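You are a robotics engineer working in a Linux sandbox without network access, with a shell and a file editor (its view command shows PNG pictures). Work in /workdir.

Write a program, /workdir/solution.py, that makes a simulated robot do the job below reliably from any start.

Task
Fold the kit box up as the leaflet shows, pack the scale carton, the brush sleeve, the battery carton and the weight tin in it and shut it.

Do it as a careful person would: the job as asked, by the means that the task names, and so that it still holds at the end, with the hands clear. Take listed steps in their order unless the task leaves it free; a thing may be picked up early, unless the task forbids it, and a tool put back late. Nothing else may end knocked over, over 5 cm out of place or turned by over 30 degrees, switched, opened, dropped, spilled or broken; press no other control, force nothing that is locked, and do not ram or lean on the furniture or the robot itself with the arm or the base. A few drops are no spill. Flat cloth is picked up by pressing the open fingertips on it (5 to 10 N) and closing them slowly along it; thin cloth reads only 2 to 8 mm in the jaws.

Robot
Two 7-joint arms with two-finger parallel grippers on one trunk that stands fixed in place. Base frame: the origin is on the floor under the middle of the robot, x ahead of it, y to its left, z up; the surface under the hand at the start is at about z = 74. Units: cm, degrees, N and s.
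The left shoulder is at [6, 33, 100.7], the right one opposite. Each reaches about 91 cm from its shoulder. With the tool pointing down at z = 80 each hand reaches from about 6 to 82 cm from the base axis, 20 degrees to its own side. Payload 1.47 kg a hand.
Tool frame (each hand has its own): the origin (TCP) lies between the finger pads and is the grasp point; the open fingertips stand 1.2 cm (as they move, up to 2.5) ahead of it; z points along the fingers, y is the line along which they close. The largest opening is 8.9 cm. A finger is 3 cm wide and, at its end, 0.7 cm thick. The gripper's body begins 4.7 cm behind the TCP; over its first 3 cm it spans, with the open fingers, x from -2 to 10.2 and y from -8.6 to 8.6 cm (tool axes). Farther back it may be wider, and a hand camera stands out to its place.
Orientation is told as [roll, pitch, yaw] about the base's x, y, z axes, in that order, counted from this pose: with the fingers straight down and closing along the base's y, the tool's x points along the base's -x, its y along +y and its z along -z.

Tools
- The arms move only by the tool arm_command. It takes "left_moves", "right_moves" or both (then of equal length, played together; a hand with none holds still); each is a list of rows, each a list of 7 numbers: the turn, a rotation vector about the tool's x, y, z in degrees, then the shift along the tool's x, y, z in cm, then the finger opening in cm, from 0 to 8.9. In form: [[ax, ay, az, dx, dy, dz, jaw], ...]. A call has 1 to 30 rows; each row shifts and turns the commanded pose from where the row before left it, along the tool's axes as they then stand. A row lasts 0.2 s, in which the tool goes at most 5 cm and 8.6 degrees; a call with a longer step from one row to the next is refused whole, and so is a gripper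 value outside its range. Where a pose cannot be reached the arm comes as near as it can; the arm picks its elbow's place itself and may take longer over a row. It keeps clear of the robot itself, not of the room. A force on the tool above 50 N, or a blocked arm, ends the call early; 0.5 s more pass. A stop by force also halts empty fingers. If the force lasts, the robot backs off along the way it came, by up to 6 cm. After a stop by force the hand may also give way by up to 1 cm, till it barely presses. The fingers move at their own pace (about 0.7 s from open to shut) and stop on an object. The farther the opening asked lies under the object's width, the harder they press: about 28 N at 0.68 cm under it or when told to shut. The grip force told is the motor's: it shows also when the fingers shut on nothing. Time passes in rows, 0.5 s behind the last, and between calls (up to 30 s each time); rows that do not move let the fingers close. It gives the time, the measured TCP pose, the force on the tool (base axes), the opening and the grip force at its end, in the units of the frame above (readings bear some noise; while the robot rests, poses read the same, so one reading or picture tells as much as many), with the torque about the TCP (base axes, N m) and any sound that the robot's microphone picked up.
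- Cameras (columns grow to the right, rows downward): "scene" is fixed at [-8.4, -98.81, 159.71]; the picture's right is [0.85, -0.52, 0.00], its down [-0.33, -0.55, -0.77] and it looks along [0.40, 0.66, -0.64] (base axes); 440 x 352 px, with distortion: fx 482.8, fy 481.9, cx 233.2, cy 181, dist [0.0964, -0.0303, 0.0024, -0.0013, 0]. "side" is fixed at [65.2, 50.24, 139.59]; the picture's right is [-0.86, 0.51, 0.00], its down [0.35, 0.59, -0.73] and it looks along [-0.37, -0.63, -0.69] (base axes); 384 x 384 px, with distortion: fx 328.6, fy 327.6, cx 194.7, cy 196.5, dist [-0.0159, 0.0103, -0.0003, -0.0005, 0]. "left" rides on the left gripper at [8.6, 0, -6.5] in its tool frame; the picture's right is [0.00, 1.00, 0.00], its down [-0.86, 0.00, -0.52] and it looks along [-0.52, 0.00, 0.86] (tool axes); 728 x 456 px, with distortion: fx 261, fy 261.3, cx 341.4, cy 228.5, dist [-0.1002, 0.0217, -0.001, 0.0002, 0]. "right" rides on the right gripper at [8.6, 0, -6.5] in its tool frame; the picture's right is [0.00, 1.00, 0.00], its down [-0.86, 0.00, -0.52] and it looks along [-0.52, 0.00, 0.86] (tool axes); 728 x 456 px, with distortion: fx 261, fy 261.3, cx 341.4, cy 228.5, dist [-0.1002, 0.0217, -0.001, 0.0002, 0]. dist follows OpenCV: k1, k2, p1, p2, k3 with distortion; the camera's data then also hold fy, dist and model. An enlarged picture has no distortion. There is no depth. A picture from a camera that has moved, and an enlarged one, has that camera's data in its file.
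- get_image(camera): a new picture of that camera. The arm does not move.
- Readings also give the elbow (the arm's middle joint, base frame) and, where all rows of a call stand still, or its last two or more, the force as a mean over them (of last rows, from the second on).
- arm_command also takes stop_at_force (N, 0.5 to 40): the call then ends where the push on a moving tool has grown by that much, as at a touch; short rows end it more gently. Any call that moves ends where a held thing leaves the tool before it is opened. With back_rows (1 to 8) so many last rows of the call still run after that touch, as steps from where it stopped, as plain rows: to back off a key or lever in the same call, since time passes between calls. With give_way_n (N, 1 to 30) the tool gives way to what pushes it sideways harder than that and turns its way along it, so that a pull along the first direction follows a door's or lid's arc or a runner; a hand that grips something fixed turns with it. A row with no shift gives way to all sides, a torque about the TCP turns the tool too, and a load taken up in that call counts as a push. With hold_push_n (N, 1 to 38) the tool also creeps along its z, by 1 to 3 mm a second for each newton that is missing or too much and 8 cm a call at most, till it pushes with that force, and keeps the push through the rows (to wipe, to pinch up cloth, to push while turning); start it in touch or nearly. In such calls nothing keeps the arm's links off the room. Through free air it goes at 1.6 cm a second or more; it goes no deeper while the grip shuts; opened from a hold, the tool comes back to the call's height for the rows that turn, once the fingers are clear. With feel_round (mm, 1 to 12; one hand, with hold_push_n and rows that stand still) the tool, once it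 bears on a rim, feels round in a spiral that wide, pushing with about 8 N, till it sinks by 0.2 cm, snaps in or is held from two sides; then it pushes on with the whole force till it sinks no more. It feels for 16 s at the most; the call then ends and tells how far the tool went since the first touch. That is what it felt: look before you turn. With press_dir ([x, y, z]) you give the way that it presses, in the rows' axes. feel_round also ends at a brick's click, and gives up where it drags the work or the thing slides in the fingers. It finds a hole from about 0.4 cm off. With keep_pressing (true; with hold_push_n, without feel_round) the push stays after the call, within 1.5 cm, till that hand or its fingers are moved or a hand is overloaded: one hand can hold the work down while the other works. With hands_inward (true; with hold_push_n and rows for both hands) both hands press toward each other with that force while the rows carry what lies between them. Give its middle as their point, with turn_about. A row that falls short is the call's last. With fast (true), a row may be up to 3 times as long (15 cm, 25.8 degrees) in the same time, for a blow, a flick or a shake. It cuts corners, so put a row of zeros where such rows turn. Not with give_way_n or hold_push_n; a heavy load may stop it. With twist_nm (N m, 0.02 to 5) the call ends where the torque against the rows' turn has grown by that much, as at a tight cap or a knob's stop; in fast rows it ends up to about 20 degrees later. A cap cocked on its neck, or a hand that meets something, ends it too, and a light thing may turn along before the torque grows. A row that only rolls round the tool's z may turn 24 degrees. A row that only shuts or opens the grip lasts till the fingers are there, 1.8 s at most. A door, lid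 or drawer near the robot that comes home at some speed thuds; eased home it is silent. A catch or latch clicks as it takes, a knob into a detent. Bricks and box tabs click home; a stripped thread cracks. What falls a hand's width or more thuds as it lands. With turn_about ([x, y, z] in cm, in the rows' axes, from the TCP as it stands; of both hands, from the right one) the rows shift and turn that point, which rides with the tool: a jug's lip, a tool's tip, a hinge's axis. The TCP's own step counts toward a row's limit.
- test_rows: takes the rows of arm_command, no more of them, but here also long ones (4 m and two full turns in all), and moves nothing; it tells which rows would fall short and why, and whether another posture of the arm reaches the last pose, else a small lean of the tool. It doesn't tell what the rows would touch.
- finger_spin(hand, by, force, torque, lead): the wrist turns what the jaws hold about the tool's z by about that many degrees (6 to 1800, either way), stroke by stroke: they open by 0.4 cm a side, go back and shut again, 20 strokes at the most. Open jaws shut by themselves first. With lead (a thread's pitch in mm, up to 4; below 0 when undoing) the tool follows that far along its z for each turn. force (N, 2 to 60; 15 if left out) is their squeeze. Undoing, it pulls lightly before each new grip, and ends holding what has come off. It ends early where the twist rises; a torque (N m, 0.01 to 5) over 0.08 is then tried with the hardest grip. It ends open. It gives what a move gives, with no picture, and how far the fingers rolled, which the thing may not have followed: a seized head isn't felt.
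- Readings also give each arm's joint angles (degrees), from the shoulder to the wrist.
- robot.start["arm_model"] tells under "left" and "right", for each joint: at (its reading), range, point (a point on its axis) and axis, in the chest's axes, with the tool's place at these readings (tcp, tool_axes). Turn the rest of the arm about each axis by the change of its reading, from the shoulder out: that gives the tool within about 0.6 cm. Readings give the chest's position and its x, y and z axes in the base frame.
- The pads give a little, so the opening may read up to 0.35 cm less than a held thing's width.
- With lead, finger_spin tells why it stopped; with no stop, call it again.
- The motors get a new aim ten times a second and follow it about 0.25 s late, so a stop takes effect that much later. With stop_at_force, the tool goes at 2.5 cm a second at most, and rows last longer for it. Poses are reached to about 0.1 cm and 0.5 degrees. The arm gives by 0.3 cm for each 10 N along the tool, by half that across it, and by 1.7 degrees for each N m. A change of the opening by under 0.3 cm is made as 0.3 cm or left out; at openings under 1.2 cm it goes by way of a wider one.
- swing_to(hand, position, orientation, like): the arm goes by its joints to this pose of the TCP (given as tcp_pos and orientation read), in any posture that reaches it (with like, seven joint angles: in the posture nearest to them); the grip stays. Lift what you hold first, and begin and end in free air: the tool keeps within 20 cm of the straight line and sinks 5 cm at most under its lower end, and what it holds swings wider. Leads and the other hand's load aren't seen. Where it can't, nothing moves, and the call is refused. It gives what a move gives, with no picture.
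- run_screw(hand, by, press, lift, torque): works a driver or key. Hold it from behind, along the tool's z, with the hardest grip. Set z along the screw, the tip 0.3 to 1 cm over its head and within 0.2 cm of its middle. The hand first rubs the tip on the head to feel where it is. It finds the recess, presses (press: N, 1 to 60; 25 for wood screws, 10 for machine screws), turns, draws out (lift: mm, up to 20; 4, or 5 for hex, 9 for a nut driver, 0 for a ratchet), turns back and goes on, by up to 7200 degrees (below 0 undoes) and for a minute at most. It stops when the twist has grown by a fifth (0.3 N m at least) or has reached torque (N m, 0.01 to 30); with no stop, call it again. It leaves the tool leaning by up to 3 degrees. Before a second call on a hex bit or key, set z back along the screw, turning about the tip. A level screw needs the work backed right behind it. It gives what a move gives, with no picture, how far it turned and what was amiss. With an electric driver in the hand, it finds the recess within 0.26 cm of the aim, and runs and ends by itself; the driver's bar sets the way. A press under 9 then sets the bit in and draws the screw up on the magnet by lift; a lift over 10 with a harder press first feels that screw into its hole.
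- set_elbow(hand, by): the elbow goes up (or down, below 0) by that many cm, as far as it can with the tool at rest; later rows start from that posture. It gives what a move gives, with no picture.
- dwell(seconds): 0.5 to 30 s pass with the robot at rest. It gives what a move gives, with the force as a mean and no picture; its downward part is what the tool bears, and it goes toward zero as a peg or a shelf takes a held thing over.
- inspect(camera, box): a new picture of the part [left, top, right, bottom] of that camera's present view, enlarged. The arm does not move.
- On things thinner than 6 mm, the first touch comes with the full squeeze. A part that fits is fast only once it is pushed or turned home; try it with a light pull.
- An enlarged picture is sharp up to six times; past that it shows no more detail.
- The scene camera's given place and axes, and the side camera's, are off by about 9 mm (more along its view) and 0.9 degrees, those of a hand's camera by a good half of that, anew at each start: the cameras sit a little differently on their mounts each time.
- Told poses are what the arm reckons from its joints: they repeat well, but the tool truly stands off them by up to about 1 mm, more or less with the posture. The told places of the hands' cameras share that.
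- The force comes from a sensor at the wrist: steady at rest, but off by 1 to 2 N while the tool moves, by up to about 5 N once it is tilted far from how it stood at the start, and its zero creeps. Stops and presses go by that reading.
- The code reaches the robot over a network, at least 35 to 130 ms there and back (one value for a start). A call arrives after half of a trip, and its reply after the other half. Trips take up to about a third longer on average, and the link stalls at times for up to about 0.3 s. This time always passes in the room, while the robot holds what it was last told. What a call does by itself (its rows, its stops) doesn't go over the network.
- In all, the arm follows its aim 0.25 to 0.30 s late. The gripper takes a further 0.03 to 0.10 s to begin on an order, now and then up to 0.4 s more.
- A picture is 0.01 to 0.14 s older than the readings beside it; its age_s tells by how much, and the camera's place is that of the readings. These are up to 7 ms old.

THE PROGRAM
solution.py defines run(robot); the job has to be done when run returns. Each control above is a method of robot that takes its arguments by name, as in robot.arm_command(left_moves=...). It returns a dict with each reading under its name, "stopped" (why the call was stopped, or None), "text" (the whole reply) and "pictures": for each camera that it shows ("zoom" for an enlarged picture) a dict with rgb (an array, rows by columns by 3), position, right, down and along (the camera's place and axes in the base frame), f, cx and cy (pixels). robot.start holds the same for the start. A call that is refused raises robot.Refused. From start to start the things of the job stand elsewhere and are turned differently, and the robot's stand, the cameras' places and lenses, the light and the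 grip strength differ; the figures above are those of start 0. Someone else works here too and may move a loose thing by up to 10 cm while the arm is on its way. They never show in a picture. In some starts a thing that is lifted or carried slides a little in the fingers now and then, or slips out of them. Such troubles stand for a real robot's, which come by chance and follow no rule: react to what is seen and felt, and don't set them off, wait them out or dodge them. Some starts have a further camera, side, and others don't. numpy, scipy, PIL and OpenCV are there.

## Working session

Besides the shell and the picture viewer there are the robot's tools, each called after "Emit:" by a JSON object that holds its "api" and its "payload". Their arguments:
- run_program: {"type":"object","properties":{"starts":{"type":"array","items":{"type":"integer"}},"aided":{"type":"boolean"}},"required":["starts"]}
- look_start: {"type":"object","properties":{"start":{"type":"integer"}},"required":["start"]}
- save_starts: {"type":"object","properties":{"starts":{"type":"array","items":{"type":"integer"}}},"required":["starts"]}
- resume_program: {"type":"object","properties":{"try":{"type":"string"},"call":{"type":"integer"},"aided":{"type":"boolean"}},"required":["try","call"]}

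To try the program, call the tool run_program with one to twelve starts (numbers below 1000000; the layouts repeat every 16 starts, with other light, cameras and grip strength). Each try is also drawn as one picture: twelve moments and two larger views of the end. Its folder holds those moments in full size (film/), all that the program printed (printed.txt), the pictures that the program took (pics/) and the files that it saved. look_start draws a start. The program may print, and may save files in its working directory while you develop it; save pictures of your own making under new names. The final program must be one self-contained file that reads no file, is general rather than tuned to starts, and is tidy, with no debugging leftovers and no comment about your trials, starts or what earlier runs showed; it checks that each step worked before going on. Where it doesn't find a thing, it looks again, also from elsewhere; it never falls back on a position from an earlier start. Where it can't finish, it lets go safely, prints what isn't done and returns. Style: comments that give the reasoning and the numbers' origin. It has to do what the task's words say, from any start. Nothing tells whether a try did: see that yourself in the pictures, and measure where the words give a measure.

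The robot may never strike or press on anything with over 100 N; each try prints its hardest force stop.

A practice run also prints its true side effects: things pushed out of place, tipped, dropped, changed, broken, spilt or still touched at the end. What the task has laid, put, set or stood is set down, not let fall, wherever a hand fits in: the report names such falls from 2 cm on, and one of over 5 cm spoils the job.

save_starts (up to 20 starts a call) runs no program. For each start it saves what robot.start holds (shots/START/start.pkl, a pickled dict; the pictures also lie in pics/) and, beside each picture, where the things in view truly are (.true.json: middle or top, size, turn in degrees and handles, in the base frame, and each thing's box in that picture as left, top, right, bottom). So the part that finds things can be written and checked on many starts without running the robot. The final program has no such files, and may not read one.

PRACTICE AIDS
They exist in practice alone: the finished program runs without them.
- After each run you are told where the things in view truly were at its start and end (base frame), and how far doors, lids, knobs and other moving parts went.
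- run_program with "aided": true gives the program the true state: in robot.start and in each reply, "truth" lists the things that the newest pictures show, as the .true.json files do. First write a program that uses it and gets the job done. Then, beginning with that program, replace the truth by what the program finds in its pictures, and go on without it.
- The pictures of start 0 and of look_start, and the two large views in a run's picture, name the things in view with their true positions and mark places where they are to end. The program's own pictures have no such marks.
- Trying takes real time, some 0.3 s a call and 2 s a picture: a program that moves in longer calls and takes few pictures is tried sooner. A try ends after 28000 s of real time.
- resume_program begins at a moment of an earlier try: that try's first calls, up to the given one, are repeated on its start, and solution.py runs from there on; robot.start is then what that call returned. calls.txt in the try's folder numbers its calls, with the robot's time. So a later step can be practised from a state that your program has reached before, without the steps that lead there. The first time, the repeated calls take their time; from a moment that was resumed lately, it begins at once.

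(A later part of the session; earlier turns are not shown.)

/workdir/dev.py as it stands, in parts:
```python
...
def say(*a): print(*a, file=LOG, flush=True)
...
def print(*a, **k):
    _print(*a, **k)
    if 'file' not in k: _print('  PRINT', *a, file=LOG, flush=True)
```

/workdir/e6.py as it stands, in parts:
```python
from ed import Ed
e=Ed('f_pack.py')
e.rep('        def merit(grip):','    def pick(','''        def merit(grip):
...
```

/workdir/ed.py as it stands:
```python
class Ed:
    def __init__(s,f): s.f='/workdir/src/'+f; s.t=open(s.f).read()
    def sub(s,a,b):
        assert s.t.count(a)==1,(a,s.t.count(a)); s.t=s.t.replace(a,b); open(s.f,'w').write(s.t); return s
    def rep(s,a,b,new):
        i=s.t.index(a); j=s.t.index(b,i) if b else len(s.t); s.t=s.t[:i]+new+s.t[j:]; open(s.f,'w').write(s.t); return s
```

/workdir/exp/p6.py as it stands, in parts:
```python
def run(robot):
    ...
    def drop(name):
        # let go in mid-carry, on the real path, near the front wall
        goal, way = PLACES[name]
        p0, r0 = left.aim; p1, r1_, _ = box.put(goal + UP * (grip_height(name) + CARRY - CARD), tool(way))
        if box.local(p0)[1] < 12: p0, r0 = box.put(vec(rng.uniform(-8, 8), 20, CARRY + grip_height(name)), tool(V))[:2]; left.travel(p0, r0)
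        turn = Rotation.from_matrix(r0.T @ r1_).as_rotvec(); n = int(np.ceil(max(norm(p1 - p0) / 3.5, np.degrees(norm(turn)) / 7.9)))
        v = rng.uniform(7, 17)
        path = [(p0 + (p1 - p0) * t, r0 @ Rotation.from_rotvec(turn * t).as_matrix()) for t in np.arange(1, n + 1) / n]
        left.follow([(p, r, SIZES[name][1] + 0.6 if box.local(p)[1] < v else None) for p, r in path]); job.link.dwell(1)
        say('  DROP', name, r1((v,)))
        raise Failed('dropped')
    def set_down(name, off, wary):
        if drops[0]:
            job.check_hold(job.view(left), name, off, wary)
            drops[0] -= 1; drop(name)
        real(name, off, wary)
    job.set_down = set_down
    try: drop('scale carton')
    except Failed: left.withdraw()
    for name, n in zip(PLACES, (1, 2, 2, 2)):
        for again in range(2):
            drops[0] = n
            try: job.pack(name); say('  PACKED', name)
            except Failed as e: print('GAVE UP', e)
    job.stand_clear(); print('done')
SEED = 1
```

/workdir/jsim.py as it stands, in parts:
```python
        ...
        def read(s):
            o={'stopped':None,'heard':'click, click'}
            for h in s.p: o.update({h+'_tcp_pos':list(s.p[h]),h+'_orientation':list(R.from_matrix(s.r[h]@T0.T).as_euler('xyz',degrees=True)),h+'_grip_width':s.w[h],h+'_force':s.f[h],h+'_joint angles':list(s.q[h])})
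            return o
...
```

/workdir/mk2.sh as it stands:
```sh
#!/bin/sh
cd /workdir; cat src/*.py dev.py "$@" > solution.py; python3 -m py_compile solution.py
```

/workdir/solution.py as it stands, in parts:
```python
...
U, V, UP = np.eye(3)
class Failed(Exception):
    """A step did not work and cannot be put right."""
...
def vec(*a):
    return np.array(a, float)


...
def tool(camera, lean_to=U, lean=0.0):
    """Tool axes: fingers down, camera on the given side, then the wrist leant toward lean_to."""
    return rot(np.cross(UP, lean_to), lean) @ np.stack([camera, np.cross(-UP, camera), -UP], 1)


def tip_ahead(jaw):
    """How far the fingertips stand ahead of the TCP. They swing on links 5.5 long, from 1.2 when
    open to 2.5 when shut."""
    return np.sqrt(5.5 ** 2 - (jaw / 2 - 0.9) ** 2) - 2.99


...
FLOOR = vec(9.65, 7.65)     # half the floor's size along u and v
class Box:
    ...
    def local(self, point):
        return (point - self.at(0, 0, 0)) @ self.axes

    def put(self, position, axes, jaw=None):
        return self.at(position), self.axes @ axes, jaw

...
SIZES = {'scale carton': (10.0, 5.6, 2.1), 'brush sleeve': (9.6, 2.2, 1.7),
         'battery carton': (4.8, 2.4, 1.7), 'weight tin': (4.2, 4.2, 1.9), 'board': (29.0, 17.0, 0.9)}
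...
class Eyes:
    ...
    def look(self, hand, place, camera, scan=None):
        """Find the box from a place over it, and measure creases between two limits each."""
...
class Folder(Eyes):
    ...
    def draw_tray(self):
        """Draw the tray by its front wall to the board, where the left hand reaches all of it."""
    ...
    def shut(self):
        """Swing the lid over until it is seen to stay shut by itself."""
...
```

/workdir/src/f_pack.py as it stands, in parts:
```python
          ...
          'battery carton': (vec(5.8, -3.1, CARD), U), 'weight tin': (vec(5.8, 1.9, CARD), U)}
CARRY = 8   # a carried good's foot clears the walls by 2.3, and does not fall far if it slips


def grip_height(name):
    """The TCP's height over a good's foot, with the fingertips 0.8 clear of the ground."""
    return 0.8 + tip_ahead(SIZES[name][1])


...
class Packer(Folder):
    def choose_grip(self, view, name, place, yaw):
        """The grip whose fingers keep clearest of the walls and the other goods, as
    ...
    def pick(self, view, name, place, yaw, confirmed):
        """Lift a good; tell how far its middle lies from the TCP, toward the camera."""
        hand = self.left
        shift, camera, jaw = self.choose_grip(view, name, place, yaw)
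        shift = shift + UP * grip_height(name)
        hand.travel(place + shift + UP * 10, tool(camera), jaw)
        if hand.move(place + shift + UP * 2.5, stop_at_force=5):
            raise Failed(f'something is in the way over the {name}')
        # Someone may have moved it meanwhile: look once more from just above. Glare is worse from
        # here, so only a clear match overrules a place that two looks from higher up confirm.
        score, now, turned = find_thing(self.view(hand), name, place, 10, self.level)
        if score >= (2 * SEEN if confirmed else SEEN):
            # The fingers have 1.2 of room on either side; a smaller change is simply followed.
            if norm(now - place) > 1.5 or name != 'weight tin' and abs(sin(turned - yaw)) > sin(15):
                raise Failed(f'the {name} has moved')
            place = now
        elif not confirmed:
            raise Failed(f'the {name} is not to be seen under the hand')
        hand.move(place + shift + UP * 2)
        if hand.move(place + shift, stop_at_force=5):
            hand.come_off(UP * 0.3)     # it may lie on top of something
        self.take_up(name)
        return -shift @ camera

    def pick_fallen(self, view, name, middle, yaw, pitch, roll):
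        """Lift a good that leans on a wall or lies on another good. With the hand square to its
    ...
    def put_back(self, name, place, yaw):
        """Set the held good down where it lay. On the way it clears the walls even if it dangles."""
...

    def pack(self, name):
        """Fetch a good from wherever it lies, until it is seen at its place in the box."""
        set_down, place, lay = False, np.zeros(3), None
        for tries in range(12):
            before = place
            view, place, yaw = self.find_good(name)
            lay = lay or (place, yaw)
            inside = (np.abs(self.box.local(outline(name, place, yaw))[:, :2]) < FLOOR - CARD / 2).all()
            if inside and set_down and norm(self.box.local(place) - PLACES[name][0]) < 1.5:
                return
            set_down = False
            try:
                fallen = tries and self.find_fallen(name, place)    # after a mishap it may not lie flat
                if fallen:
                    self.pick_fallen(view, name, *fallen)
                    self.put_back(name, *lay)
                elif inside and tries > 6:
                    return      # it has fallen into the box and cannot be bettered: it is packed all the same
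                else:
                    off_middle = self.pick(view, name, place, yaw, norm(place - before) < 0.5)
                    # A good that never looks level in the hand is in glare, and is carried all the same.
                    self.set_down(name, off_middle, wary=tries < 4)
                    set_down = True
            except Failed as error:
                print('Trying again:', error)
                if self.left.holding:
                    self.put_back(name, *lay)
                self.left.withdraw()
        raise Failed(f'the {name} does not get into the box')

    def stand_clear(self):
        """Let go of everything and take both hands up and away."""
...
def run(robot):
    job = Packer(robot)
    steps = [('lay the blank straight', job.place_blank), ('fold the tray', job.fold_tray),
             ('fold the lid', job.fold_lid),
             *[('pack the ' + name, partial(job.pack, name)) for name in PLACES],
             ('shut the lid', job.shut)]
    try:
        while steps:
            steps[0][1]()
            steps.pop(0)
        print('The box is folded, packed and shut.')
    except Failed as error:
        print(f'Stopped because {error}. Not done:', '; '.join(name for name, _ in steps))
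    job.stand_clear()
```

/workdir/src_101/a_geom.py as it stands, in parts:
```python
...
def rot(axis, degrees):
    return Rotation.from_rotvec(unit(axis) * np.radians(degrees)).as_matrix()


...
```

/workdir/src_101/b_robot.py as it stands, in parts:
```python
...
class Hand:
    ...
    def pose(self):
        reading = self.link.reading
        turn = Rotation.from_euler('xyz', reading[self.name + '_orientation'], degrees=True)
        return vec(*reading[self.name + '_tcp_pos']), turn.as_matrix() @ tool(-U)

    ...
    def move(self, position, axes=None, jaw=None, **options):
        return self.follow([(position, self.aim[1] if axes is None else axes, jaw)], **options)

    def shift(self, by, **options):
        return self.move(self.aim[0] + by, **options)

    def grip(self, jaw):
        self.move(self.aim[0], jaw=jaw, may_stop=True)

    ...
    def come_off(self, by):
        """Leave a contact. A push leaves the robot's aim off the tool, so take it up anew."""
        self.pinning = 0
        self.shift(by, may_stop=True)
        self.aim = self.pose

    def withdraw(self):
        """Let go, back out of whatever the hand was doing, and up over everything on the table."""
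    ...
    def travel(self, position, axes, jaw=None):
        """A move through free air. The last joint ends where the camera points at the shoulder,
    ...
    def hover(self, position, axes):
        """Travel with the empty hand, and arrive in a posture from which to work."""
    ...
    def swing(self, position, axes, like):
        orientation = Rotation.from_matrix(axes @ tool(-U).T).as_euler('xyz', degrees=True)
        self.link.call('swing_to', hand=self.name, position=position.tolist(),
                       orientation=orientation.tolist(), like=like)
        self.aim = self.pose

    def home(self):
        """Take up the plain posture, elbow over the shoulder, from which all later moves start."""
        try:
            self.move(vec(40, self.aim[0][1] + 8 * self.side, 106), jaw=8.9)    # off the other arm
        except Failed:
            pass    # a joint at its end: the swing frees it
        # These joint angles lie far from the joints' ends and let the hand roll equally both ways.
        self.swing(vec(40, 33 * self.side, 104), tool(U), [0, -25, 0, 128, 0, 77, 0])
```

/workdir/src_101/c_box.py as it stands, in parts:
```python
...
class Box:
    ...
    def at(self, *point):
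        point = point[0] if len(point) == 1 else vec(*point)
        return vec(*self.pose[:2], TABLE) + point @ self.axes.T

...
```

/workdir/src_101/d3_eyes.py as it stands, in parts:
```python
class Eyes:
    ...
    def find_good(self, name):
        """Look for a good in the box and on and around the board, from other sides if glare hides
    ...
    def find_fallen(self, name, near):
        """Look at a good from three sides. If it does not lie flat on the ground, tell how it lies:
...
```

```bash
cd /workdir; L=runs/100_start359/log.txt; sed -n '775,825p;1288,1322p' $L | sed 's/ J\[[^]]*\]//' | cut -c1-190; tail -30 $L | sed 's/ J\[[^]]*\]//' | cut -c1-170; tail -3 runs/100_start359/calls.txt; head -2 runs/100_start359/calls.txt
```

```text
609 t1977 pack:1675  L(5.9 -3.1 11.4) F(0 0 -1) w3.04 battery=51.7,1.9,75.2,28,90
610 t1979 pack:1675 dwell
  DROP battery carton 10.0
  PRINT Trying again: dropped
611 t1980 pack:1681  L(5.8 -3.2 14.2) F(0 0 -1) w3.04
612 t1982 pack:1681  L(5.8 -3.1 22.0) F(0 0 -1) w3.04
613 t1985 look:898  L(0.0 -3.0 22.0) F(0 0 -1) w3.04
614 t1986 look:898  L(-0.0 -3.1 22.0) F(0 0 -1) w3.04
615 t1986 view:826 get_image
  see 615 0.19 err 0.0,-0.1,0.2
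  thing battery carton 0.27 err -0.1,-0.2 14
616 t1990 find_fallen:931  L(6.1 11.8 18.0) F(0 0 -1) w3.04
617 t1992 find_fallen:931  L(6.0 11.9 18.0) F(1 0 -1) w3.04
618 t1992 view:826 get_image
619 t1995 find_fallen:931  L(8.0 10.0 18.0) F(0 0 -1) w3.04
620 t1996 find_fallen:931  L(8.0 10.0 18.0) F(0 0 -1) w3.04
621 t1996 view:826 get_image
622 t1999 find_fallen:931  L(6.1 7.9 18.0) F(0 0 -1) w3.04
623 t2000 find_fallen:931  L(6.1 7.9 18.0) F(0 0 -1) w3.04
624 t2000 view:826 get_image
  FALLEN battery carton 51.6,2.4,74.8 280.3,72.9,16.8 true [51.7, 1.9, 75.2] 28.0 90
625 t2006 pick:1540  L(6.7 10.5 13.2) F(0 0 -1) w3.04
626 t2007 pick:1540  L(6.7 10.4 13.3) F(0 0 -1) w3.04
627 t2010 pick:1541  L(6.8 10.4 7.9) F(0 0 -0) w3.0 STOP row 2 (left hand): touch
  PRINT Trying again: something is in the way over the battery carton
628 t2011 pack:1681  L(6.7 10.5 10.7) F(-0 0 -1) w3.04
629 t2012 pack:1681  L(6.7 10.6 22.0) F(0 0 -1) w3.04
630 t2014 look:898  L(0.1 -3.0 22.0) F(1 0 -1) w3.04
631 t2015 look:898  L(-0.1 -3.1 22.0) F(0 0 -1) w3.04
632 t2015 view:826 get_image
  see 632 0.19 err 0.0,-0.1,0.1
  thing battery carton 0.26 err -0.5,-0.0 8
633 t2018 find_fallen:931  L(5.5 12.0 18.1) F(0 0 -1) w3.04
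634 t2019 find_fallen:931  L(5.6 12.1 17.9) F(0 -0 -1) w3.04
635 t2019 view:826 get_image
636 t2022 find_fallen:931  L(7.7 10.1 18.0) F(0 0 -1) w3.04
637 t2023 find_fallen:931  L(7.7 10.2 17.9) F(0 0 -1) w3.04
638 t2023 view:826 get_image
639 t2027 find_fallen:931  L(5.7 8.1 18.0) F(0 0 -1) w3.04
640 t2028 find_fallen:931  L(5.7 8.1 18.0) F(0 0 -1) w3.04
641 t2028 view:826 get_image
  FALLEN battery carton 52.1,2.4,75.5 292.9,75.1,10.2 true [51.7, 1.9, 75.2] 28.0 90
642 t2033 pick:1540  L(6.3 10.6 13.3) F(0 0 -1) w3.63
643 t2034 pick:1540  L(6.4 10.7 13.2) F(0 0 -1) w3.63
644 t2037 pick:1541  L(6.4 10.6 8.0) F(0 1 -0) w3.59 box=45.5,-8,-1 scale=41.7,-8.1,75.3,-91,0 STOP row 2 (left hand): touch
  PRINT Trying again: something is in the way over the battery carton
645 t2038 pack:1681  L(6.4 10.6 10.8) F(0 -0 -1) w3.63
646 t2040 pack:1681  L(6.4 10.6 22.1) F(0 0 -1) w3.63
647 t2042 look:898  L(0.0 -2.9 21.9) F(0 0 -1) w3.63
648 t2042 look:898  L(-0.1 -3.1 22.0) F(0 0 -1) w3.63
649 t2042 view:826 get_image
1024 t2698 pack:1675  L(5.8 1.9 11.1) F(0 0 -2) w4.81 weight=37.8,3.3,76.1,168,90
1025 t2700 pack:1675 dwell
  DROP weight tin 14.5
  PRINT Trying again: dropped
1026 t2701 pack:1681  L(5.7 1.9 14.1) F(0 0 -2) w4.81
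1027 t2702 pack:1681  L(5.8 1.9 22.0) F(0 -0 -1) w4.81
1028 t2705 look:898  L(0.0 -3.0 22.0) F(0 0 -1) w4.81
1029 t2706 look:898  L(0.0 -3.0 22.0) F(0 -0 -1) w4.81
1030 t2706 view:826 get_image
  see 1030 0.18 err -0.0,-0.1,0.4
  thing weight tin -0.59 err 5.1,-15.3 15
1031 t2710 find_good:915  L(-5.4 4.9 32.0) F(0 0 -1) w8.84
1032 t2714 find_good:915 swing_to
1033 t2717 find_good:916  L(-0.7 22.1 22.1) F(0 0 -1) w8.84
1034 t2718 find_good:916  L(-0.6 21.9 22.0) F(0 0 -1) w8.84
1035 t2718 view:826 get_image
  thing board 0.93 err 0.1,0.0 1
  thing weight tin 0.80 err -0.3,-1.0 10
1036 t2720 find_fallen:931  L(-8.1 14.1 18.0) F(0 -0 -1) w8.84
1037 t2721 find_fallen:931  L(-8.0 14.1 18.0) F(0 0 -1) w8.84
1038 t2721 view:826 get_image
1039 t2724 find_fallen:931  L(-6.0 12.1 18.0) F(0 0 -1) w8.84
1040 t2725 find_fallen:931  L(-6.0 12.1 18.0) F(1 0 -1) w8.84
1041 t2725 view:826 get_image
1042 t2728 find_fallen:931  L(-8.1 10.1 18.0) F(0 0 -1) w8.84
1043 t2729 find_fallen:931  L(-8.0 10.2 18.0) F(0 0 -1) w8.84
1044 t2729 view:826 get_image
  FALLEN weight tin 37.8,3.2,76.3 80.9,87.7,-0.9 true [37.8, 3.3, 76.1] 168.0 90
1045 t2737 pick_fallen:1572  L(-8.7 7.8 12.6) F(0 0 -2) w8.84
1046 t2738 pick_fallen:1572  L(-8.7 7.9 12.7) F(0 0 -1) w8.84
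1047 t2739 pick_fallen:1573  L(-8.7 7.9 8.6) F(0 0 -1) w6.55
1048 t2741 pick_fallen:1574  L(-8.6 8.5 7.8) F(0 0 -1) w6.55 box=45.6,-9.8,1 scale=41.8,-9.6,75.3,-90,0 brush=47.3,-9.7,75.1,92,0 STOP row 1 (left hand): touch
  PRINT Trying again: something is in the way beside the weight tin
1049 t2742 pack:1681  L(-9.0 6.6 10.1) F(0 0 -2) w6.55
1050 t2743 pack:1681  L(-9.0 6.6 22.0) F(0 0 -2) w6.55
1147 t2915 put_back:1649  L(5.9 2.0 11.7) F(-0 0 -2) w4.16 weight=52.9,-7.5,83.2,26,0
1148 t2918 put_back:1650  L(6.0 2.4 11.7) F(0 -0 -2) w4.16 weight=51.3,-7.6,82.8,12,40
1149 t2918 put_back:1650  L(6.1 2.4 11.7) F(0 0 -2) w4.16 weight=51.4,-7.6,82.7,12,40
1150 t2922 lower:1609  L(6.2 2.5 5.3) F(1 -0 -1) w4.16 weight=51.4,-7.5,76.4,12,40 STOP row 2 (left hand): touch
1151 t2923 lower:1611  L(6.1 2.5 5.3) F(0 -0 -0) w4.16 STOP row 4 (left hand): touch
1152 t2924 release:1616  L(6.1 2.5 5.3) F(0 -0 -1) w4.81 weight=50.8,-7.6,75.2,11,0
1153 t2926 release:1617  L(6.1 2.5 13.3) F(0 -0 -1) w4.81
1154 t2929 look:898  L(0.1 -3.1 22.1) F(0 -0 -1) w4.81
1155 t2930 look:898  L(-0.0 -2.9 22.0) F(0 -0 -1) w4.81
1156 t2930 view:826 get_image
  see 1156 0.19 err 0.0,-0.1,-0.1
  thing weight tin 0.99 err 0.1,0.0 -10
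1157 t2933 find_fallen:931  L(5.3 4.4 18.0) F(0 -0 -1) w4.81
1158 t2934 find_fallen:931  L(5.3 4.5 18.0) F(0 -0 -1) w4.81
1159 t2934 view:826 get_image
1160 t2937 find_fallen:931  L(7.3 2.4 18.0) F(0 -0 -1) w4.81
1161 t2938 find_fallen:931  L(7.3 2.4 18.1) F(0 -0 -1) w4.81
1162 t2938 view:826 get_image
1163 t2941 find_fallen:931  L(5.3 0.4 18.1) F(0 -0 -1) w4.81
1164 t2942 find_fallen:931  L(5.2 0.4 18.0) F(0 -0 -1) w4.81
1165 t2942 view:826 get_image
  FALLEN weight tin 50.7,-7.6,75.7 221.4,24.1,0.6 true [50.8, -7.6, 75.2] 11.0 0
  PACKED weight tin
1166 t2944 stand_clear:1688  L(5.2 0.4 20.9) F(0 0 -1) w4.81
1167 t2944 stand_clear:1688  L(5.2 0.4 22.0) F(0 -0 -1) w4.81
1168 t2948 stand_clear:1689  L(-7.1 38.2 27.9) F(0 -0 -1) w4.81
1169 t2948 stand_clear:1688  R(-4.6 -28.7 29.0) F(1 0 -0) w0.0
1170 t2949 stand_clear:1688  R(-4.6 -28.7 29.0) F(0 -0 -0) w0.0
1171 t2950 stand_clear:1689  R(-8.0 -17.8 28.0) F(0 -0 -0) w0.0
  PRINT done
1648 2948.4 s arm_command
1649 2949.2 s arm_command
1650 2950.5 s arm_command
1 1.4 s arm_command
2 5.0 s swing_to
```

```bash
cd /workdir; python - <<'E'
from ed import Ed
Ed('b_robot.py').sub('''    def home(self):
''','''    def home(self, retries=2):
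''').sub('''        # These joint angles lie far from the joints' ends and let the hand roll equally both ways.
        self.swing(vec(40, 33 * self.side, 104), tool(U), [0, -25, 0, 128, 0, 77, 0])
''','''        try:
            # These joint angles lie far from the joints' ends and let the hand roll equally both ways.
            self.swing(vec(40, 33 * self.side, 104), tool(U), [0, -25, 0, 128, 0, 77, 0])
        except Failed:
            if not retries:
                raise
            self.home(retries - 1)      # the way is freer from farther out
''')
Ed('f_pack.py').sub('''    def pack(self, name):
''','''    def make_room(self, place):
        """Slide the tray away from a good that lies too near its front wall for a hand to fit."""
        hand, box = self.left, self.box
        u, v, _ = box.local(place)
        # The fingers take the top 1.5 of the wall, well to one side of the good.
        position, axes, _ = box.put(vec(5 if u < 0 else -5, 7.3, 4.1 + tip_ahead(1)), tool(U))
        hand.hover(position + UP * 6, axes)
        hand.grip(3.5)
        if hand.move(position, stop_at_force=5):
            raise Failed('something lies on the front wall')
        hand.grip(0.5)
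        hand.shift(box.axes @ V * (v - ROOMY - 1), step=0.8, stop_at_force=15)
        box.pose[:2] += (hand.pose[0] - position)[:2]
        hand.grip(3.5)
        hand.shift(UP * 6)

    def pack(self, name):
''').sub('''                if fallen:
                    self.pick_fallen''','''                middle = fallen[0] if fallen else place
                u, v, _ = self.box.local(middle)
                leaning = fallen and fallen[2] > 15 and SIZES[name][0] > CARRY     # on the wall's top
                if abs(u) < 12 and FLOOR[1] < v < ROOMY and not leaning:
                    self.make_room(middle)
                elif fallen:
                    self.pick_fallen''').sub('''CARRY = 8   # a carried good's foot clears the walls by 2.3, and does not fall far if it slips
''','''CARRY = 8   # a carried good's foot clears the walls by 2.3, and does not fall far if it slips
ROOMY = 13  # from this v on, the knuckles of a hand that takes up a good clear the front wall
''')
E
python - <<'E'
s=open('/workdir/exp/p6.py').read()
s=s.replace("v = rng.uniform(7, 17)","v = rng.uniform(9.5, 13.5)")
a=s.index("    try: drop('scale carton')"); b=s.index("    job.stand_clear()")
s=s[:a]+'''    real('scale carton', 0.0, False)
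    def back():
        # experiment only: draw the tray back to the board between the drops
        job.look(left, (0, -3, 22), V)
        if box.pose[1] > -8.2: return
        p, ax, _ = box.put(vec(0, 7.3, 4.1 + tip_ahead(1)), tool(U))
        left.hover(p + UP * 6, ax); left.grip(3.5); left.move(p); job.draw_tray()
    def gap(name):
        # experiment only: lay the good in the gap, along the wall
        p, ax, _ = box.put(vec(rng.uniform(-6, 6), 10.0, grip_height(name) + 3.5), tool(U))
        left.travel(p + UP * 5, ax); left.move(p); left.grip(SIZES[name][1] + 0.6); left.shift(UP * 8)
        raise Failed('laid in the gap')
    for name, n in (('brush sleeve', 1), ('battery carton', 3), ('weight tin', 3)):
        for again in range(n):
            back()
            drops[0] = 1
            if name == 'brush sleeve':
                keep = drop; drop = gap
            try: job.pack(name); say('  PACKED', name)
            except Failed as e: print('GAVE UP', e)
            if name == 'brush sleeve': drop = keep
    job.shut()
'''+s[b:]
open('/workdir/exp/p7.py','w').write(s.replace('SEED = 1','SEED = 2'))
E
./mk2.sh exp/p7.py
```

```text
(no output)
```

Emit:
{"api": "resume_program", "payload": {"try": "094_start359", "call": 479, "aided": true}}

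```text
start 359: the program crashed; ended at 1005 s after 5 calls; force stops 0; side effects: none; picture: runs/103_start359/film.png
truly, at the start (base frame, cm): kit box middle [46.5, -15.5, 74.1], turned -179.0 degrees; scale carton middle [54.6, 13.2, 75.9], turned -90.0 degrees; kit box inside top [46.5, -15.7, 74.3], turned -179.0 degrees; brush sleeve middle [46.6, 13.2, 75.7], turned -90.0 degrees; battery carton middle [40.6, 14.1, 75.7], turned -90.0 degrees; weight tin middle [34.1, 12.1, 75.8], turned -90.0 degrees; goods board middle [44.6, 13.2, 74.4], turned -90.0 degrees; kit box right side middle [34.2, -15.7, 74.1], turned to 0.0 degrees (shut 90.0, open 0.0); kit box back wall middle [46.7, -25.9, 74.1], turned to -0.0 degrees (shut 90.0, open 0.0); kit box right back ear middle [34.4, -26.0, 74.1], turned to 0.0 degrees (shut 90.0, open 0.0); kit box front wall middle [46.4, -5.2, 74.1], turned to -0.0 degrees (shut 90.0, open 0.0); kit box right front ear middle [34.1, -5.5, 74.1], turned to -0.0 degrees (shut 90.0, open 0.0); kit box wall top middle [46.3, -2.2, 74.1], turned to -0.0 degrees (shut 90.0, open 0.0); kit box left side middle [58.9, -15.4, 74.1], turned to 0.0 degrees (shut 90.0, open 0.0); kit box inner wall middle [46.3, 0.7, 74.1], turned to -0.0 degrees (shut 90.0, open 0.0); kit box left back ear middle [59.0, -25.6, 74.1], turned to 0.0 degrees (shut 90.0, open 0.0)
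truly, at the end (base frame, cm): kit box middle [45.2, -7.7, 74.1], turned -180.0 degrees; scale carton middle [48.4, 3.4, 78.7], turned -102.0 degrees; kit box inside top [45.2, -7.9, 74.3], turned -180.0 degrees; brush sleeve middle [46.6, 13.4, 75.7], turned -89.0 degrees; battery carton middle [40.6, 14.1, 75.7], turned -90.0 degrees; weight tin middle [34.1, 12.1, 75.8], turned -90.0 degrees; kit box wall top middle [45.2, -0.4, 79.4], turned to 91.0 degrees (shut 90.0, open 0.0); kit box right side middle [35.5, -7.8, 76.8], turned to 89.5 degrees (shut 90.0, open 0.0); kit box inner wall middle [45.2, -0.8, 76.8], turned to 88.3 degrees (shut 90.0, open 0.0); kit box right front ear middle [38.4, -0.4, 76.8], turned to 89.6 degrees (shut 90.0, open 0.0); kit box right back ear middle [38.5, -15.3, 76.8], turned to 86.1 degrees (shut 90.0, open 0.0); kit box front wall middle [45.2, -0.1, 76.8], turned to 89.5 degrees (shut 90.0, open 0.0); kit box back wall middle [45.3, -17.5, 75.8], turned to 37.4 degrees (shut 90.0, open 0.0); kit box left front ear middle [51.9, -0.3, 76.8], turned to 89.6 degrees (shut 90.0, open 0.0); kit box lid flap middle [45.4, -29.4, 88.9], turned to 71.1 degrees (shut 90.0, open 0.0); kit box left back ear middle [52.0, -15.2, 76.8], turned to 85.4 degrees (shut 90.0, open 0.0)
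truly, parts that move: kit box right side turns from 90 (shut) to 0 (open) degrees: 0 at the start, 0 to 145 on the way, 89.5 at the end; kit box back wall turns from 90 (shut) to 0 (open) degrees: -0 at the start, -0.4 to 37.4 on the way, 37.4 at the end; kit box right back ear turns from 90 (shut) to 0 (open) degrees: 0 at the start, -24.4 to 145.5 on the way, 86.1 at the end; kit box front wall turns from 90 (shut) to 0 (open) degrees: -0 at the start, -0 to 90.6 on the way, 89.5 at the end; kit box right front ear turns from 90 (shut) to 0 (open) degrees: -0 at the start, -24.5 to 139.8 on the way, 89.6 at the end; kit box wall top turns from 90 (shut) to 0 (open) degrees: -0 at the start, -0 to 92.5 on the way, 91 at the end; kit box left side turns from 90 (shut) to 0 (open) degrees: 0 at the start, 0 to 140.3 on the way, 89.4 at the end; kit box inner wall turns from 90 (shut) to 0 (open) degrees: -0 at the start, -1.9 to 123.1 on the way, 88.3 at the end
Traceback (most recent call last):
  File "solution.py", line 1849, in run
    real('scale carton', 0.0, False)
    ~~~~^^^^^^^^^^^^^^^^^^^^^^^^^^^^
  File "solution.py", line 1641, in set_down
    off_middle = self.check_hold(view, name, off_middle, wary or moved)
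  File "solution.py", line 1604, in check_hold
    raise Failed(f'the {name} slips out of the fingers')
<run_path>.Failed: the scale carton slips out of the fingers
```

```bash
cd /workdir; python - <<'E'
s=open('/workdir/exp/p7.py').read()
s=s.replace("    real('scale carton', 0.0, False)\n","    try: real('scale carton', 0.0, False)\n    except Failed as e: print(e); left.withdraw()\n    job.pack('scale carton')\n")
open('/workdir/exp/p7.py','w').write(s)
E
./mk2.sh exp/p7.py
```

```text
(no output)
```

Emit:
{"api": "resume_program", "payload": {"try": "094_start359", "call": 479, "aided": true}}

```text
start 359: the program crashed; ended at 3017 s after 1194 calls; force stops 0; side effects: weight tin was let fall 3 cm into its place; picture: runs/104_start359/film.png
truly, at the start (base frame, cm): kit box middle [46.5, -15.5, 74.1], turned -179.0 degrees; scale carton middle [54.6, 13.2, 75.9], turned -90.0 degrees; kit box inside top [46.5, -15.7, 74.3], turned -179.0 degrees; brush sleeve middle [46.6, 13.2, 75.7], turned -90.0 degrees; battery carton middle [40.6, 14.1, 75.7], turned -90.0 degrees; weight tin middle [34.1, 12.1, 75.8], turned -90.0 degrees; goods board middle [44.6, 13.2, 74.4], turned -90.0 degrees; kit box right side middle [34.2, -15.7, 74.1], turned to 0.0 degrees (shut 90.0, open 0.0); kit box back wall middle [46.7, -25.9, 74.1], turned to -0.0 degrees (shut 90.0, open 0.0); kit box right back ear middle [34.4, -26.0, 74.1], turned to 0.0 degrees (shut 90.0, open 0.0); kit box front wall middle [46.4, -5.2, 74.1], turned to -0.0 degrees (shut 90.0, open 0.0); kit box right front ear middle [34.1, -5.5, 74.1], turned to -0.0 degrees (shut 90.0, open 0.0); kit box wall top middle [46.3, -2.2, 74.1], turned to -0.0 degrees (shut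 90.0, open 0.0); kit box left side middle [58.9, -15.4, 74.1], turned to 0.0 degrees (shut 90.0, open 0.0); kit box inner wall middle [46.3, 0.7, 74.1], turned to -0.0 degrees (shut 90.0, open 0.0); kit box left back ear middle [59.0, -25.6, 74.1], turned to 0.0 degrees (shut 90.0, open 0.0)
truly, at the end (base frame, cm): kit box middle [46.9, -5.1, 74.1], turned 168.0 degrees; scale carton middle [43.2, -4.2, 75.3], turned -103.0 degrees; kit box inside top [46.8, -5.3, 74.3], turned 168.0 degrees; brush sleeve middle [48.8, -5.9, 75.1], turned -102.0 degrees; battery carton middle [52.1, -10.4, 75.5], turned 168.0 degrees; weight tin middle [54.4, -2.4, 76.4], turned -19.0 degrees; kit box wall top middle [48.4, 2.0, 79.5], turned to 77.6 degrees (shut 90.0, open 0.0); kit box front wall middle [48.5, 2.4, 76.8], turned to 89.6 degrees (shut 90.0, open 0.0); kit box inner wall middle [48.4, 1.7, 77.0], turned to 101.4 degrees (shut 90.0, open 0.0); goods board middle [44.6, 13.1, 74.4], turned -90.0 degrees; kit box right side middle [37.4, -3.1, 76.8], turned to 90.2 degrees (shut 90.0, open 0.0); kit box left side middle [56.3, -7.2, 76.8], turned to 90.6 degrees (shut 90.0, open 0.0); kit box lid flap middle [44.9, -14.0, 93.1], turned to 71.3 degrees (shut 90.0, open 0.0); kit box right lid wing middle [35.9, -12.1, 85.6], turned to 89.8 degrees (shut 90.0, open 0.0); kit box left lid wing middle [53.9, -16.1, 85.6], turned to 88.2 degrees (shut 90.0, open 0.0); kit box lid middle [44.5, -16.1, 85.2], turned to 42.5 degrees (shut 90.0, open 0.0)
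truly, parts that move: kit box right side turns from 90 (shut) to 0 (open) degrees: 0 at the start, 0 to 90.3 on the way, 90.2 at the end; kit box back wall turns from 90 (shut) to 0 (open) degrees: -0 at the start, -0 to 90.5 on the way, 84.4 at the end; kit box right back ear turns from 90 (shut) to 0 (open) degrees: 0 at the start, 0 to 94.6 on the way, 87.3 at the end; kit box front wall turns from 90 (shut) to 0 (open) degrees: -0 at the start, -0 to 90.5 on the way, 89.6 at the end; kit box right front ear turns from 90 (shut) to 0 (open) degrees: -0 at the start, -0 to 90.1 on the way, 89.8 at the end; kit box wall top turns from 90 (shut) to 0 (open) degrees: -0 at the start, -0 to 91 on the way, 77.6 at the end; kit box left side turns from 90 (shut) to 0 (open) degrees: 0 at the start, 0 to 90.6 on the way, 90.6 at the end; kit box inner wall turns from 90 (shut) to 0 (open) degrees: -0 at the start, -0 to 102.8 on the way, 101.4 at the end
the scale carton slips out of the fingers
Trying again: laid in the gap
Trying again: dropped
Trying again: the fingers have caught something beside the battery carton
Trying again: the fingers have caught something beside the battery carton
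Trying again: the battery carton is not to be seen under the hand
Trying again: dropped
Trying again: the battery carton is not to be seen under the hand
Trying again: dropped
Trying again: dropped
Trying again: the weight tin slips out of the fingers
Trying again: dropped
Trying again: the fingers miss the weight tin
Trying again: dropped
Trying again: something is in the way beside the weight tin
Trying again: something is in the way beside the weight tin
Trying again: something is in the way beside the weight tin
Trying again: something is in the way beside the weight tin
Trying again: something is in the way beside the weight tin
Trying again: something is in the way beside the weight tin
Trying again: something is in the way beside the weight tin
Trying again: something is in the way beside the weight tin
GAVE UP the weight tin does not get into the box
Trying again: the lid is blocked
Trying again: the lid is blocked
Trying again: the lid is blocked
Trying again: the lid is blocked
Traceback (most recent call last):
  File "solution.py", line 1872, in run
    job.shut()
    ~~~~~~~~^^
  File "solution.py", line 1453, in shut
    raise Failed('the lid does not stay shut')
<run_path>.Failed: the lid does not stay shut
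```

```bash
cd /workdir; cp final_102.py solution.py; L=runs/104_start359/log.txt; grep -n "PRINT\|FALLEN\|DROP\|PACKED\|make_room.*box=\|make_room.*STOP" $L | sed 's/ J\[[^]]*\]//' | cut -c1-200
```

```text
8:  PRINT the scale carton slips out of the fingers
20:15 t1021 make_room:1672  L(-5.0 7.3 6.6) F(-0 0 -0) w0.97 iw=90 box=45.2,-8,1 scale=48.4,3.4,78.6,-101,31
21:16 t1023 make_room:1673  L(-5.0 3.9 6.6) F(0 0 -0) w0.97 box=45.3,-11.4,1 scale=48.3,3,75.7,-95,8
49:  FALLEN scale carton 48.3,3.0,75.6 84.9,9.9,0.5 true [48.3, 3.0, 75.7] -95.0 8
118:  PRINT Trying again: laid in the gap
135:  FALLEN brush sleeve 42.5,2.5,75.0 360.1,1.2,4.7 true [42.4, 2.4, 74.8] 180.0 0
140:113 t1181 make_room:1672  L(5.0 7.2 6.6) F(-0 0 -0) w0.97 iw=93 box=45.3,-7.7,1 scale=41.6,-7.5,75.3,-90,0
141:114 t1183 make_room:1673  L(4.9 3.4 6.6) F(-0 0 -0) w0.97 box=45.3,-11.5,1 scale=41.6,-11.3,75.3,-90,0
165:  FALLEN brush sleeve 42.3,2.4,75.2 360.0,1.3,-6.0 true [42.4, 2.4, 74.8] 180.0 0
193:  PACKED brush sleeve
232:  DROP battery carton 10.7
233:  PRINT Trying again: dropped
250:  FALLEN battery carton 45.4,3.1,75.6 37.2,12.4,7.6 true [45.3, 3.0, 75.4] -145.0 13
255:204 t1328 make_room:1672  L(-4.9 7.3 6.6) F(0 1 -0) w0.97 iw=96 box=45.3,-7.7,0 scale=41.5,-7.4,75.3,-90,0 brush=47.3,-7.9,75.1,-89,0
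256:205 t1330 make_room:1673  L(-4.9 4.0 6.6) F(-0 1 0) w0.97 box=45.3,-11,0 scale=41.5,-10.7,75.3,-90,0 brush=47.3,-11.2,75.1,-90,0
280:  FALLEN battery carton 45.4,3.1,75.5 38.4,10.1,6.0 true [45.3, 3.0, 75.4] -145.0 13
292:  PRINT Trying again: the fingers have caught something beside the battery carton
316:  FALLEN battery carton 45.4,3.0,75.5 35.7,11.6,6.5 true [45.4, 2.9, 75.4] -147.0 13
328:  PRINT Trying again: the fingers have caught something beside the battery carton
356:  FALLEN battery carton 45.5,2.9,75.6 32.9,12.3,4.4 true [45.4, 2.8, 75.3] -149.0 13
392:  FALLEN battery carton 40.6,13.9,76.1 451.2,2.9,-11.1 true [40.5, 13.9, 75.7] -88.0 0
420:  PACKED battery carton
443:  PRINT Trying again: the battery carton is not to be seen under the hand
460:  FALLEN battery carton 50.8,-10.3,75.5 -0.8,16.8,5.8 true [51.0, -10.4, 75.1] 179.0 0
477:  DROP battery carton 9.9
478:  PRINT Trying again: dropped
495:  FALLEN battery carton 49.3,2.8,75.6 284.3,78.7,6.0 true [48.7, 2.4, 75.2] -160.0 90
500:403 t1659 make_room:1672  L(-5.0 7.3 6.6) F(1 -0 -1) w0.97 iw=99 box=45.2,-7.3,-1 scale=41.5,-6.9,75.4,-91,0 brush=47.3,-7.5,75.2,-90,0
501:404 t1662 make_room:1673  L(-5.0 3.3 6.6) F(0 0 -1) w0.97 bw=38 box=45.1,-11.3,-1 scale=41.4,-10.9,75.3,-91,0 brush=47.2,-11.5,75.1,-91,0
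529:  FALLEN battery carton 48.7,2.5,75.2 20.3,3.8,11.5 true [48.7, 2.4, 75.2] -160.0 90
559:  PACKED battery carton
594:  PRINT Trying again: the battery carton is not to be seen under the hand
623:  FALLEN battery carton 51.4,-10.8,75.7 179.1,15.7,0.1 true [51.5, -10.9, 75.5] 178.0 90
642:  DROP battery carton 12.4
643:  PRINT Trying again: dropped
667:  FALLEN battery carton 48.1,6.8,76.3 425.1,2.7,-1.7 true [48.1, 6.6, 76.1] -113.0 90
697:  PACKED battery carton
728:  DROP weight tin 10.3
729:  PRINT Trying again: dropped
746:  FALLEN weight tin 43.9,2.8,76.2 259.7,45.4,0.3 true [43.9, 2.7, 75.4] -138.0 14
751:598 t1979 make_room:1672  L(5.1 7.4 6.6) F(0 0 -0) w0.97 iw=101 box=45.2,-8,-1 scale=41.5,-7.4,75.3,-91,0 brush=47.2,-8,75.1,-90,0 battery=51.3,-11.3,75.5,179,90
752:599 t1981 make_room:1673  L(5.0 4.2 6.6) F(0 1 -0) w0.97 box=45.1,-11.2,-1 scale=41.4,-10.6,75.3,-91,0 brush=47.2,-11.2,75.1,-90,0 battery=51.2,-14.5,75.5,178,90
776:  FALLEN weight tin 43.9,2.7,75.9 171.4,36.4,0.1 true [43.9, 2.7, 75.4] -138.0 14
813:  FALLEN weight tin 34.4,11.3,76.0 275.6,17.7,-2.5 true [34.5, 11.2, 75.8] 140.0 0
831:  PRINT Trying again: the weight tin slips out of the fingers
859:  FALLEN weight tin 44.1,0.3,75.5 256.4,30.1,-0.9 true [44.0, 0.2, 74.9] 81.0 0
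864:692 t2144 make_room:1672  L(4.9 7.3 6.5) F(0 -0 -1) w0.97 wt=78 iw=102 box=45.1,-11.3,-1 scale=41.4,-10.7,75.4,-91,0 brush=47.2,-11.3,75.2,-90,0 battery=51.2,-14.6,75.5,178,90
865:693 t2146 make_room:1673  L(4.9 4.7 6.5) F(0 1 -1) w0.97 box=45.1,-14,-1 scale=41.4,-13.4,75.4,-91,0 brush=47.1,-14,75.2,-90,0 battery=51.2,-17.3,75.5,178,90
893:  FALLEN weight tin 44.1,0.2,75.4 182.6,34.8,3.7 true [44.0, 0.2, 74.9] 81.0 0
921:  PACKED weight tin
957:  DROP weight tin 10.6
958:  PRINT Trying again: dropped
982:  FALLEN weight tin 41.6,8.1,76.0 420.1,7.1,0.2 true [41.7, 8.1, 75.8] 56.0 0
1010:  PACKED weight tin
1032:  PRINT Trying again: the fingers miss the weight tin
1049:  FALLEN weight tin 51.1,-6.1,75.8 253.3,22.8,0.3 true [51.1, -6.2, 75.2] -35.0 0
1067:  DROP weight tin 11.7
1068:  PRINT Trying again: dropped
1096:  FALLEN weight tin 49.2,1.5,76.4 273.8,79.0,-2.8 true [49.2, 1.2, 76.1] -1.0 90
1102:882 t2459 make_room:1673  L(-5.1 2.5 6.6) F(0 1 -1) w0.97 box=44.9,-12.4,-1 scale=41.2,-11.7,75.3,-92,0 brush=47,-12.4,75.1,-91,0 battery=51,-16.3,75.5,179,90
1130:  FALLEN weight tin 49.2,1.2,76.3 88.2,86.9,0.5 true [49.2, 1.2, 76.1] -1.0 90
1159:  FALLEN weight tin 51.4,-6.8,76.7 84.2,79.2,-0.6 true [51.5, -6.5, 76.4] -6.0 90
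1164:  PRINT Trying again: something is in the way beside the weight tin
1181:  FALLEN weight tin 51.4,-6.7,76.8 82.3,78.6,-0.6 true [51.5, -6.5, 76.4] -6.0 90
1186:  PRINT Trying again: something is in the way beside the weight tin
1203:  FALLEN weight tin 51.4,-6.7,76.8 84.8,78.7,-2.4 true [51.5, -6.5, 76.4] -6.0 90
1208:  PRINT Trying again: something is in the way beside the weight tin
1225:  FALLEN weight tin 51.4,-6.8,76.8 82.1,79.0,1.0 true [51.5, -6.5, 76.4] -6.0 90
1230:  PRINT Trying again: something is in the way beside the weight tin
1247:  FALLEN weight tin 51.4,-6.8,76.8 82.0,79.1,0.9 true [51.5, -6.5, 76.4] -6.0 90
1252:  PRINT Trying again: something is in the way beside the weight tin
1269:  FALLEN weight tin 51.4,-6.8,76.8 84.5,79.2,-0.9 true [51.5, -6.5, 76.4] -6.0 90
1274:  PRINT Trying again: something is in the way beside the weight tin
1291:  FALLEN weight tin 51.4,-6.8,76.8 80.5,78.2,0.7 true [51.5, -6.5, 76.4] -6.0 90
1296:  PRINT Trying again: something is in the way beside the weight tin
1313:  FALLEN weight tin 51.4,-6.7,76.8 82.6,80.7,1.1 true [51.5, -6.5, 76.4] -6.0 90
1318:  PRINT Trying again: something is in the way beside the weight tin
1321:  PRINT GAVE UP the weight tin does not get into the box
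1350:  PRINT Trying again: the lid is blocked
1386:  PRINT Trying again: the lid is blocked
1422:  PRINT Trying again: the lid is blocked
1460:  PRINT Trying again: the lid is blocked
```

```bash
cd /workdir; python - <<'E'
from ed import Ed
s=open('src/f_pack.py').read()
a=s.index("    def make_room(self"); b=s.index("    def pack(self, name)")
s=s[:a]+'''    def make_room(self, by):
        """Push the tray back by its front wall; a pinch there would lift the wall's top again. The
        fingers' narrow side meets the wall 4.6 up, over a tin that stands on its rim."""
        hand, box = self.left, self.box
        position, axes, _ = box.put(vec(0, 7.8 + 1.6 + 0.7, 4.6 + tip_ahead(0)), tool(V))
        hand.hover(position + UP * 6, axes)
        hand.grip(0.0)
        if hand.move(position, stop_at_force=5):
            raise Failed('something lies against the front wall')
        hand.shift(box.axes @ -V * (0.7 + by), step=0.5, stop_at_force=15)
        box.pose[:2] = box.at(0, -by, 0)[:2]
        hand.come_off(box.axes @ V * 0.5 + UP * 6)

'''+s[b:]
open('src/f_pack.py','w').write(s)
Ed('f_pack.py').sub('''                middle = fallen[0] if fallen else place
                u, v, _ = self.box.local(middle)
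''','''                u, v, _ = self.box.local(fallen[0] if fallen else place)
''').sub("self.make_room(middle)","self.make_room(ROOMY + 1 - v)").sub('''        hand = self.left
        shift, camera, jaw = self.choose_grip(view, name, middle, yaw)
''','''        hand = self.left
        if pitch > 70 and rot(UP, yaw) @ U @ (hand.shoulder - middle) > 0:
            yaw, pitch, roll = yaw + 180, 180 - pitch, -roll    # on end, its nearer face serves as the top
        shift, camera, jaw = self.choose_grip(view, name, middle, yaw)
''')
s=open('/workdir/exp/p7.py').read()
a=s.index("    try: real('scale carton'")
s=s[:a]+'''    try: real('scale carton', 0.0, False)
    except Failed as e: print(e); left.withdraw()
    view, near, _ = job.find_good('scale carton')
    job.pick_fallen(view, 'scale carton', *job.find_fallen('scale carton', near)); job.put_back('scale carton', place, yaw)
    job.pack('scale carton'); job.pack('brush sleeve')
    def gap(name):
        # experiment only: stand the good in the gap, hard by the wall
        lean = 60 if name == 'weight tin' else 0
        axes = tool(U) if name != 'weight tin' else tool(V, V, 0)
        p, ax, _ = box.put(vec(2, 10.0, grip_height(name) + 3.5), tool(U))
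        if name == 'weight tin':
            p, ax, _ = box.put(vec(2, 12.3, 7.0), tool(-V, V, 65))
        left.travel(p + UP * 8, ax); left.move(p); left.grip(SIZES[name][1] + 0.6); left.shift(UP * 8)
        raise Failed('laid in the gap')
    drop = gap
    for name in ('battery carton', 'weight tin'):
        drops[0] = 1
        try: job.pack(name); say('  PACKED', name)
        except Failed as e: print('GAVE UP', e)
    job.shut()
    job.stand_clear(); print('done')
SEED = 2
'''
open('/workdir/exp/p8.py','w').write(s)
E
./mk2.sh exp/p8.py; sed -n '/def pack(self/,/does not get into/p' src/f_pack.py
```

```text
    def pack(self, name):
        """Fetch a good from wherever it lies, until it is seen at its place in the box."""
        set_down, place, lay = False, np.zeros(3), None
        for tries in range(12):
            before = place
            view, place, yaw = self.find_good(name)
            lay = lay or (place, yaw)
            inside = (np.abs(self.box.local(outline(name, place, yaw))[:, :2]) < FLOOR - CARD / 2).all()
            if inside and set_down and norm(self.box.local(place) - PLACES[name][0]) < 1.5:
                return
            set_down = False
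            try:
                fallen = tries and self.find_fallen(name, place)    # after a mishap it may not lie flat
                u, v, _ = self.box.local(fallen[0] if fallen else place)
                leaning = fallen and fallen[2] > 15 and SIZES[name][0] > CARRY     # on the wall's top
                if abs(u) < 12 and FLOOR[1] < v < ROOMY and not leaning:
                    self.make_room(ROOMY + 1 - v)
                elif fallen:
                    self.pick_fallen(view, name, *fallen)
                    self.put_back(name, *lay)
                elif inside and tries > 6:
                    return      # it has fallen into the box and cannot be bettered: it is packed all the same
                else:
                    off_middle = self.pick(view, name, place, yaw, norm(place - before) < 0.5)
                    # A good that never looks level in the hand is in glare, and is carried all the same.
                    self.set_down(name, off_middle, wary=tries < 4)
                    set_down = True
            except Failed as error:
                print('Trying again:', error)
                if self.left.holding:
                    self.put_back(name, *lay)
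                self.left.withdraw()
        raise Failed(f'the {name} does not get into the box')
```

Emit:
{"api": "resume_program", "payload": {"try": "094_start359", "call": 479, "aided": true}}

```text
start 359: the program ran to its end; ended at 1533 s after 309 calls; force stops 0; side effects: none; picture: runs/105_start359/film.png
truly, at the start (base frame, cm): kit box middle [46.5, -15.5, 74.1], turned -179.0 degrees; scale carton middle [54.6, 13.2, 75.9], turned -90.0 degrees; kit box inside top [46.5, -15.7, 74.3], turned -179.0 degrees; brush sleeve middle [46.6, 13.2, 75.7], turned -90.0 degrees; battery carton middle [40.6, 14.1, 75.7], turned -90.0 degrees; weight tin middle [34.1, 12.1, 75.8], turned -90.0 degrees; goods board middle [44.6, 13.2, 74.4], turned -90.0 degrees; kit box right side middle [34.2, -15.7, 74.1], turned to 0.0 degrees (shut 90.0, open 0.0); kit box back wall middle [46.7, -25.9, 74.1], turned to -0.0 degrees (shut 90.0, open 0.0); kit box right back ear middle [34.4, -26.0, 74.1], turned to 0.0 degrees (shut 90.0, open 0.0); kit box front wall middle [46.4, -5.2, 74.1], turned to -0.0 degrees (shut 90.0, open 0.0); kit box right front ear middle [34.1, -5.5, 74.1], turned to -0.0 degrees (shut 90.0, open 0.0); kit box wall top middle [46.3, -2.2, 74.1], turned to -0.0 degrees (shut 90.0, open 0.0); kit box left side middle [58.9, -15.4, 74.1], turned to 0.0 degrees (shut 90.0, open 0.0); kit box inner wall middle [46.3, 0.7, 74.1], turned to -0.0 degrees (shut 90.0, open 0.0); kit box left back ear middle [59.0, -25.6, 74.1], turned to 0.0 degrees (shut 90.0, open 0.0)
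truly, at the end (base frame, cm): kit box middle [45.1, -15.1, 74.1], turned 177.0 degrees; scale carton middle [41.3, -14.9, 75.3], turned 86.0 degrees; kit box inside top [45.1, -15.2, 74.3], turned 177.0 degrees; brush sleeve middle [47.2, -15.3, 75.1], turned -92.0 degrees; kit box right back ear middle [38.0, -22.0, 76.8], turned to 89.5 degrees (shut 90.0, open 0.0); kit box back wall middle [44.7, -22.8, 76.8], turned to 87.6 degrees (shut 90.0, open 0.0); kit box lid middle [45.1, -15.8, 79.4], turned to 92.6 degrees (shut 90.0, open 0.0); kit box right lid wing middle [36.0, -15.0, 77.4], turned to 92.0 degrees (shut 90.0, open 0.0); kit box right side middle [35.5, -14.5, 76.8], turned to 89.5 degrees (shut 90.0, open 0.0); kit box left back ear middle [51.5, -22.8, 76.8], turned to 89.5 degrees (shut 90.0, open 0.0); kit box wall top middle [45.5, -7.7, 79.5], turned to 89.8 degrees (shut 90.0, open 0.0); kit box left lid wing middle [54.4, -16.0, 77.4], turned to 88.1 degrees (shut 90.0, open 0.0); goods board middle [44.6, 13.1, 74.4], turned -90.0 degrees; kit box lid flap middle [45.5, -8.6, 77.2], turned to 87.1 degrees (shut 90.0, open 0.0); kit box left side middle [54.8, -15.6, 76.8], turned to 89.5 degrees (shut 90.0, open 0.0); kit box inner wall middle [45.5, -8.1, 76.8], turned to 89.4 degrees (shut 90.0, open 0.0)
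truly, parts that move: kit box right side turns from 90 (shut) to 0 (open) degrees: 0 at the start, 0 to 89.5 on the way, 89.5 at the end; kit box back wall turns from 90 (shut) to 0 (open) degrees: -0 at the start, -0 to 90.5 on the way, 87.6 at the end; kit box right back ear turns from 90 (shut) to 0 (open) degrees: 0 at the start, 0 to 90 on the way, 89.5 at the end; kit box front wall turns from 90 (shut) to 0 (open) degrees: -0 at the start, -0 to 90.5 on the way, 89.5 at the end; kit box right front ear turns from 90 (shut) to 0 (open) degrees: -0 at the start, -0 to 90 on the way, 89.6 at the end; kit box wall top turns from 90 (shut) to 0 (open) degrees: -0 at the start, -0 to 91 on the way, 89.8 at the end; kit box left side turns from 90 (shut) to 0 (open) degrees: 0 at the start, 0 to 89.5 on the way, 89.5 at the end; kit box inner wall turns from 90 (shut) to 0 (open) degrees: -0 at the start, -0 to 89.4 on the way, 89.4 at the end
the scale carton slips out of the fingers
Trying again: laid in the gap
Trying again: laid in the gap
done
```

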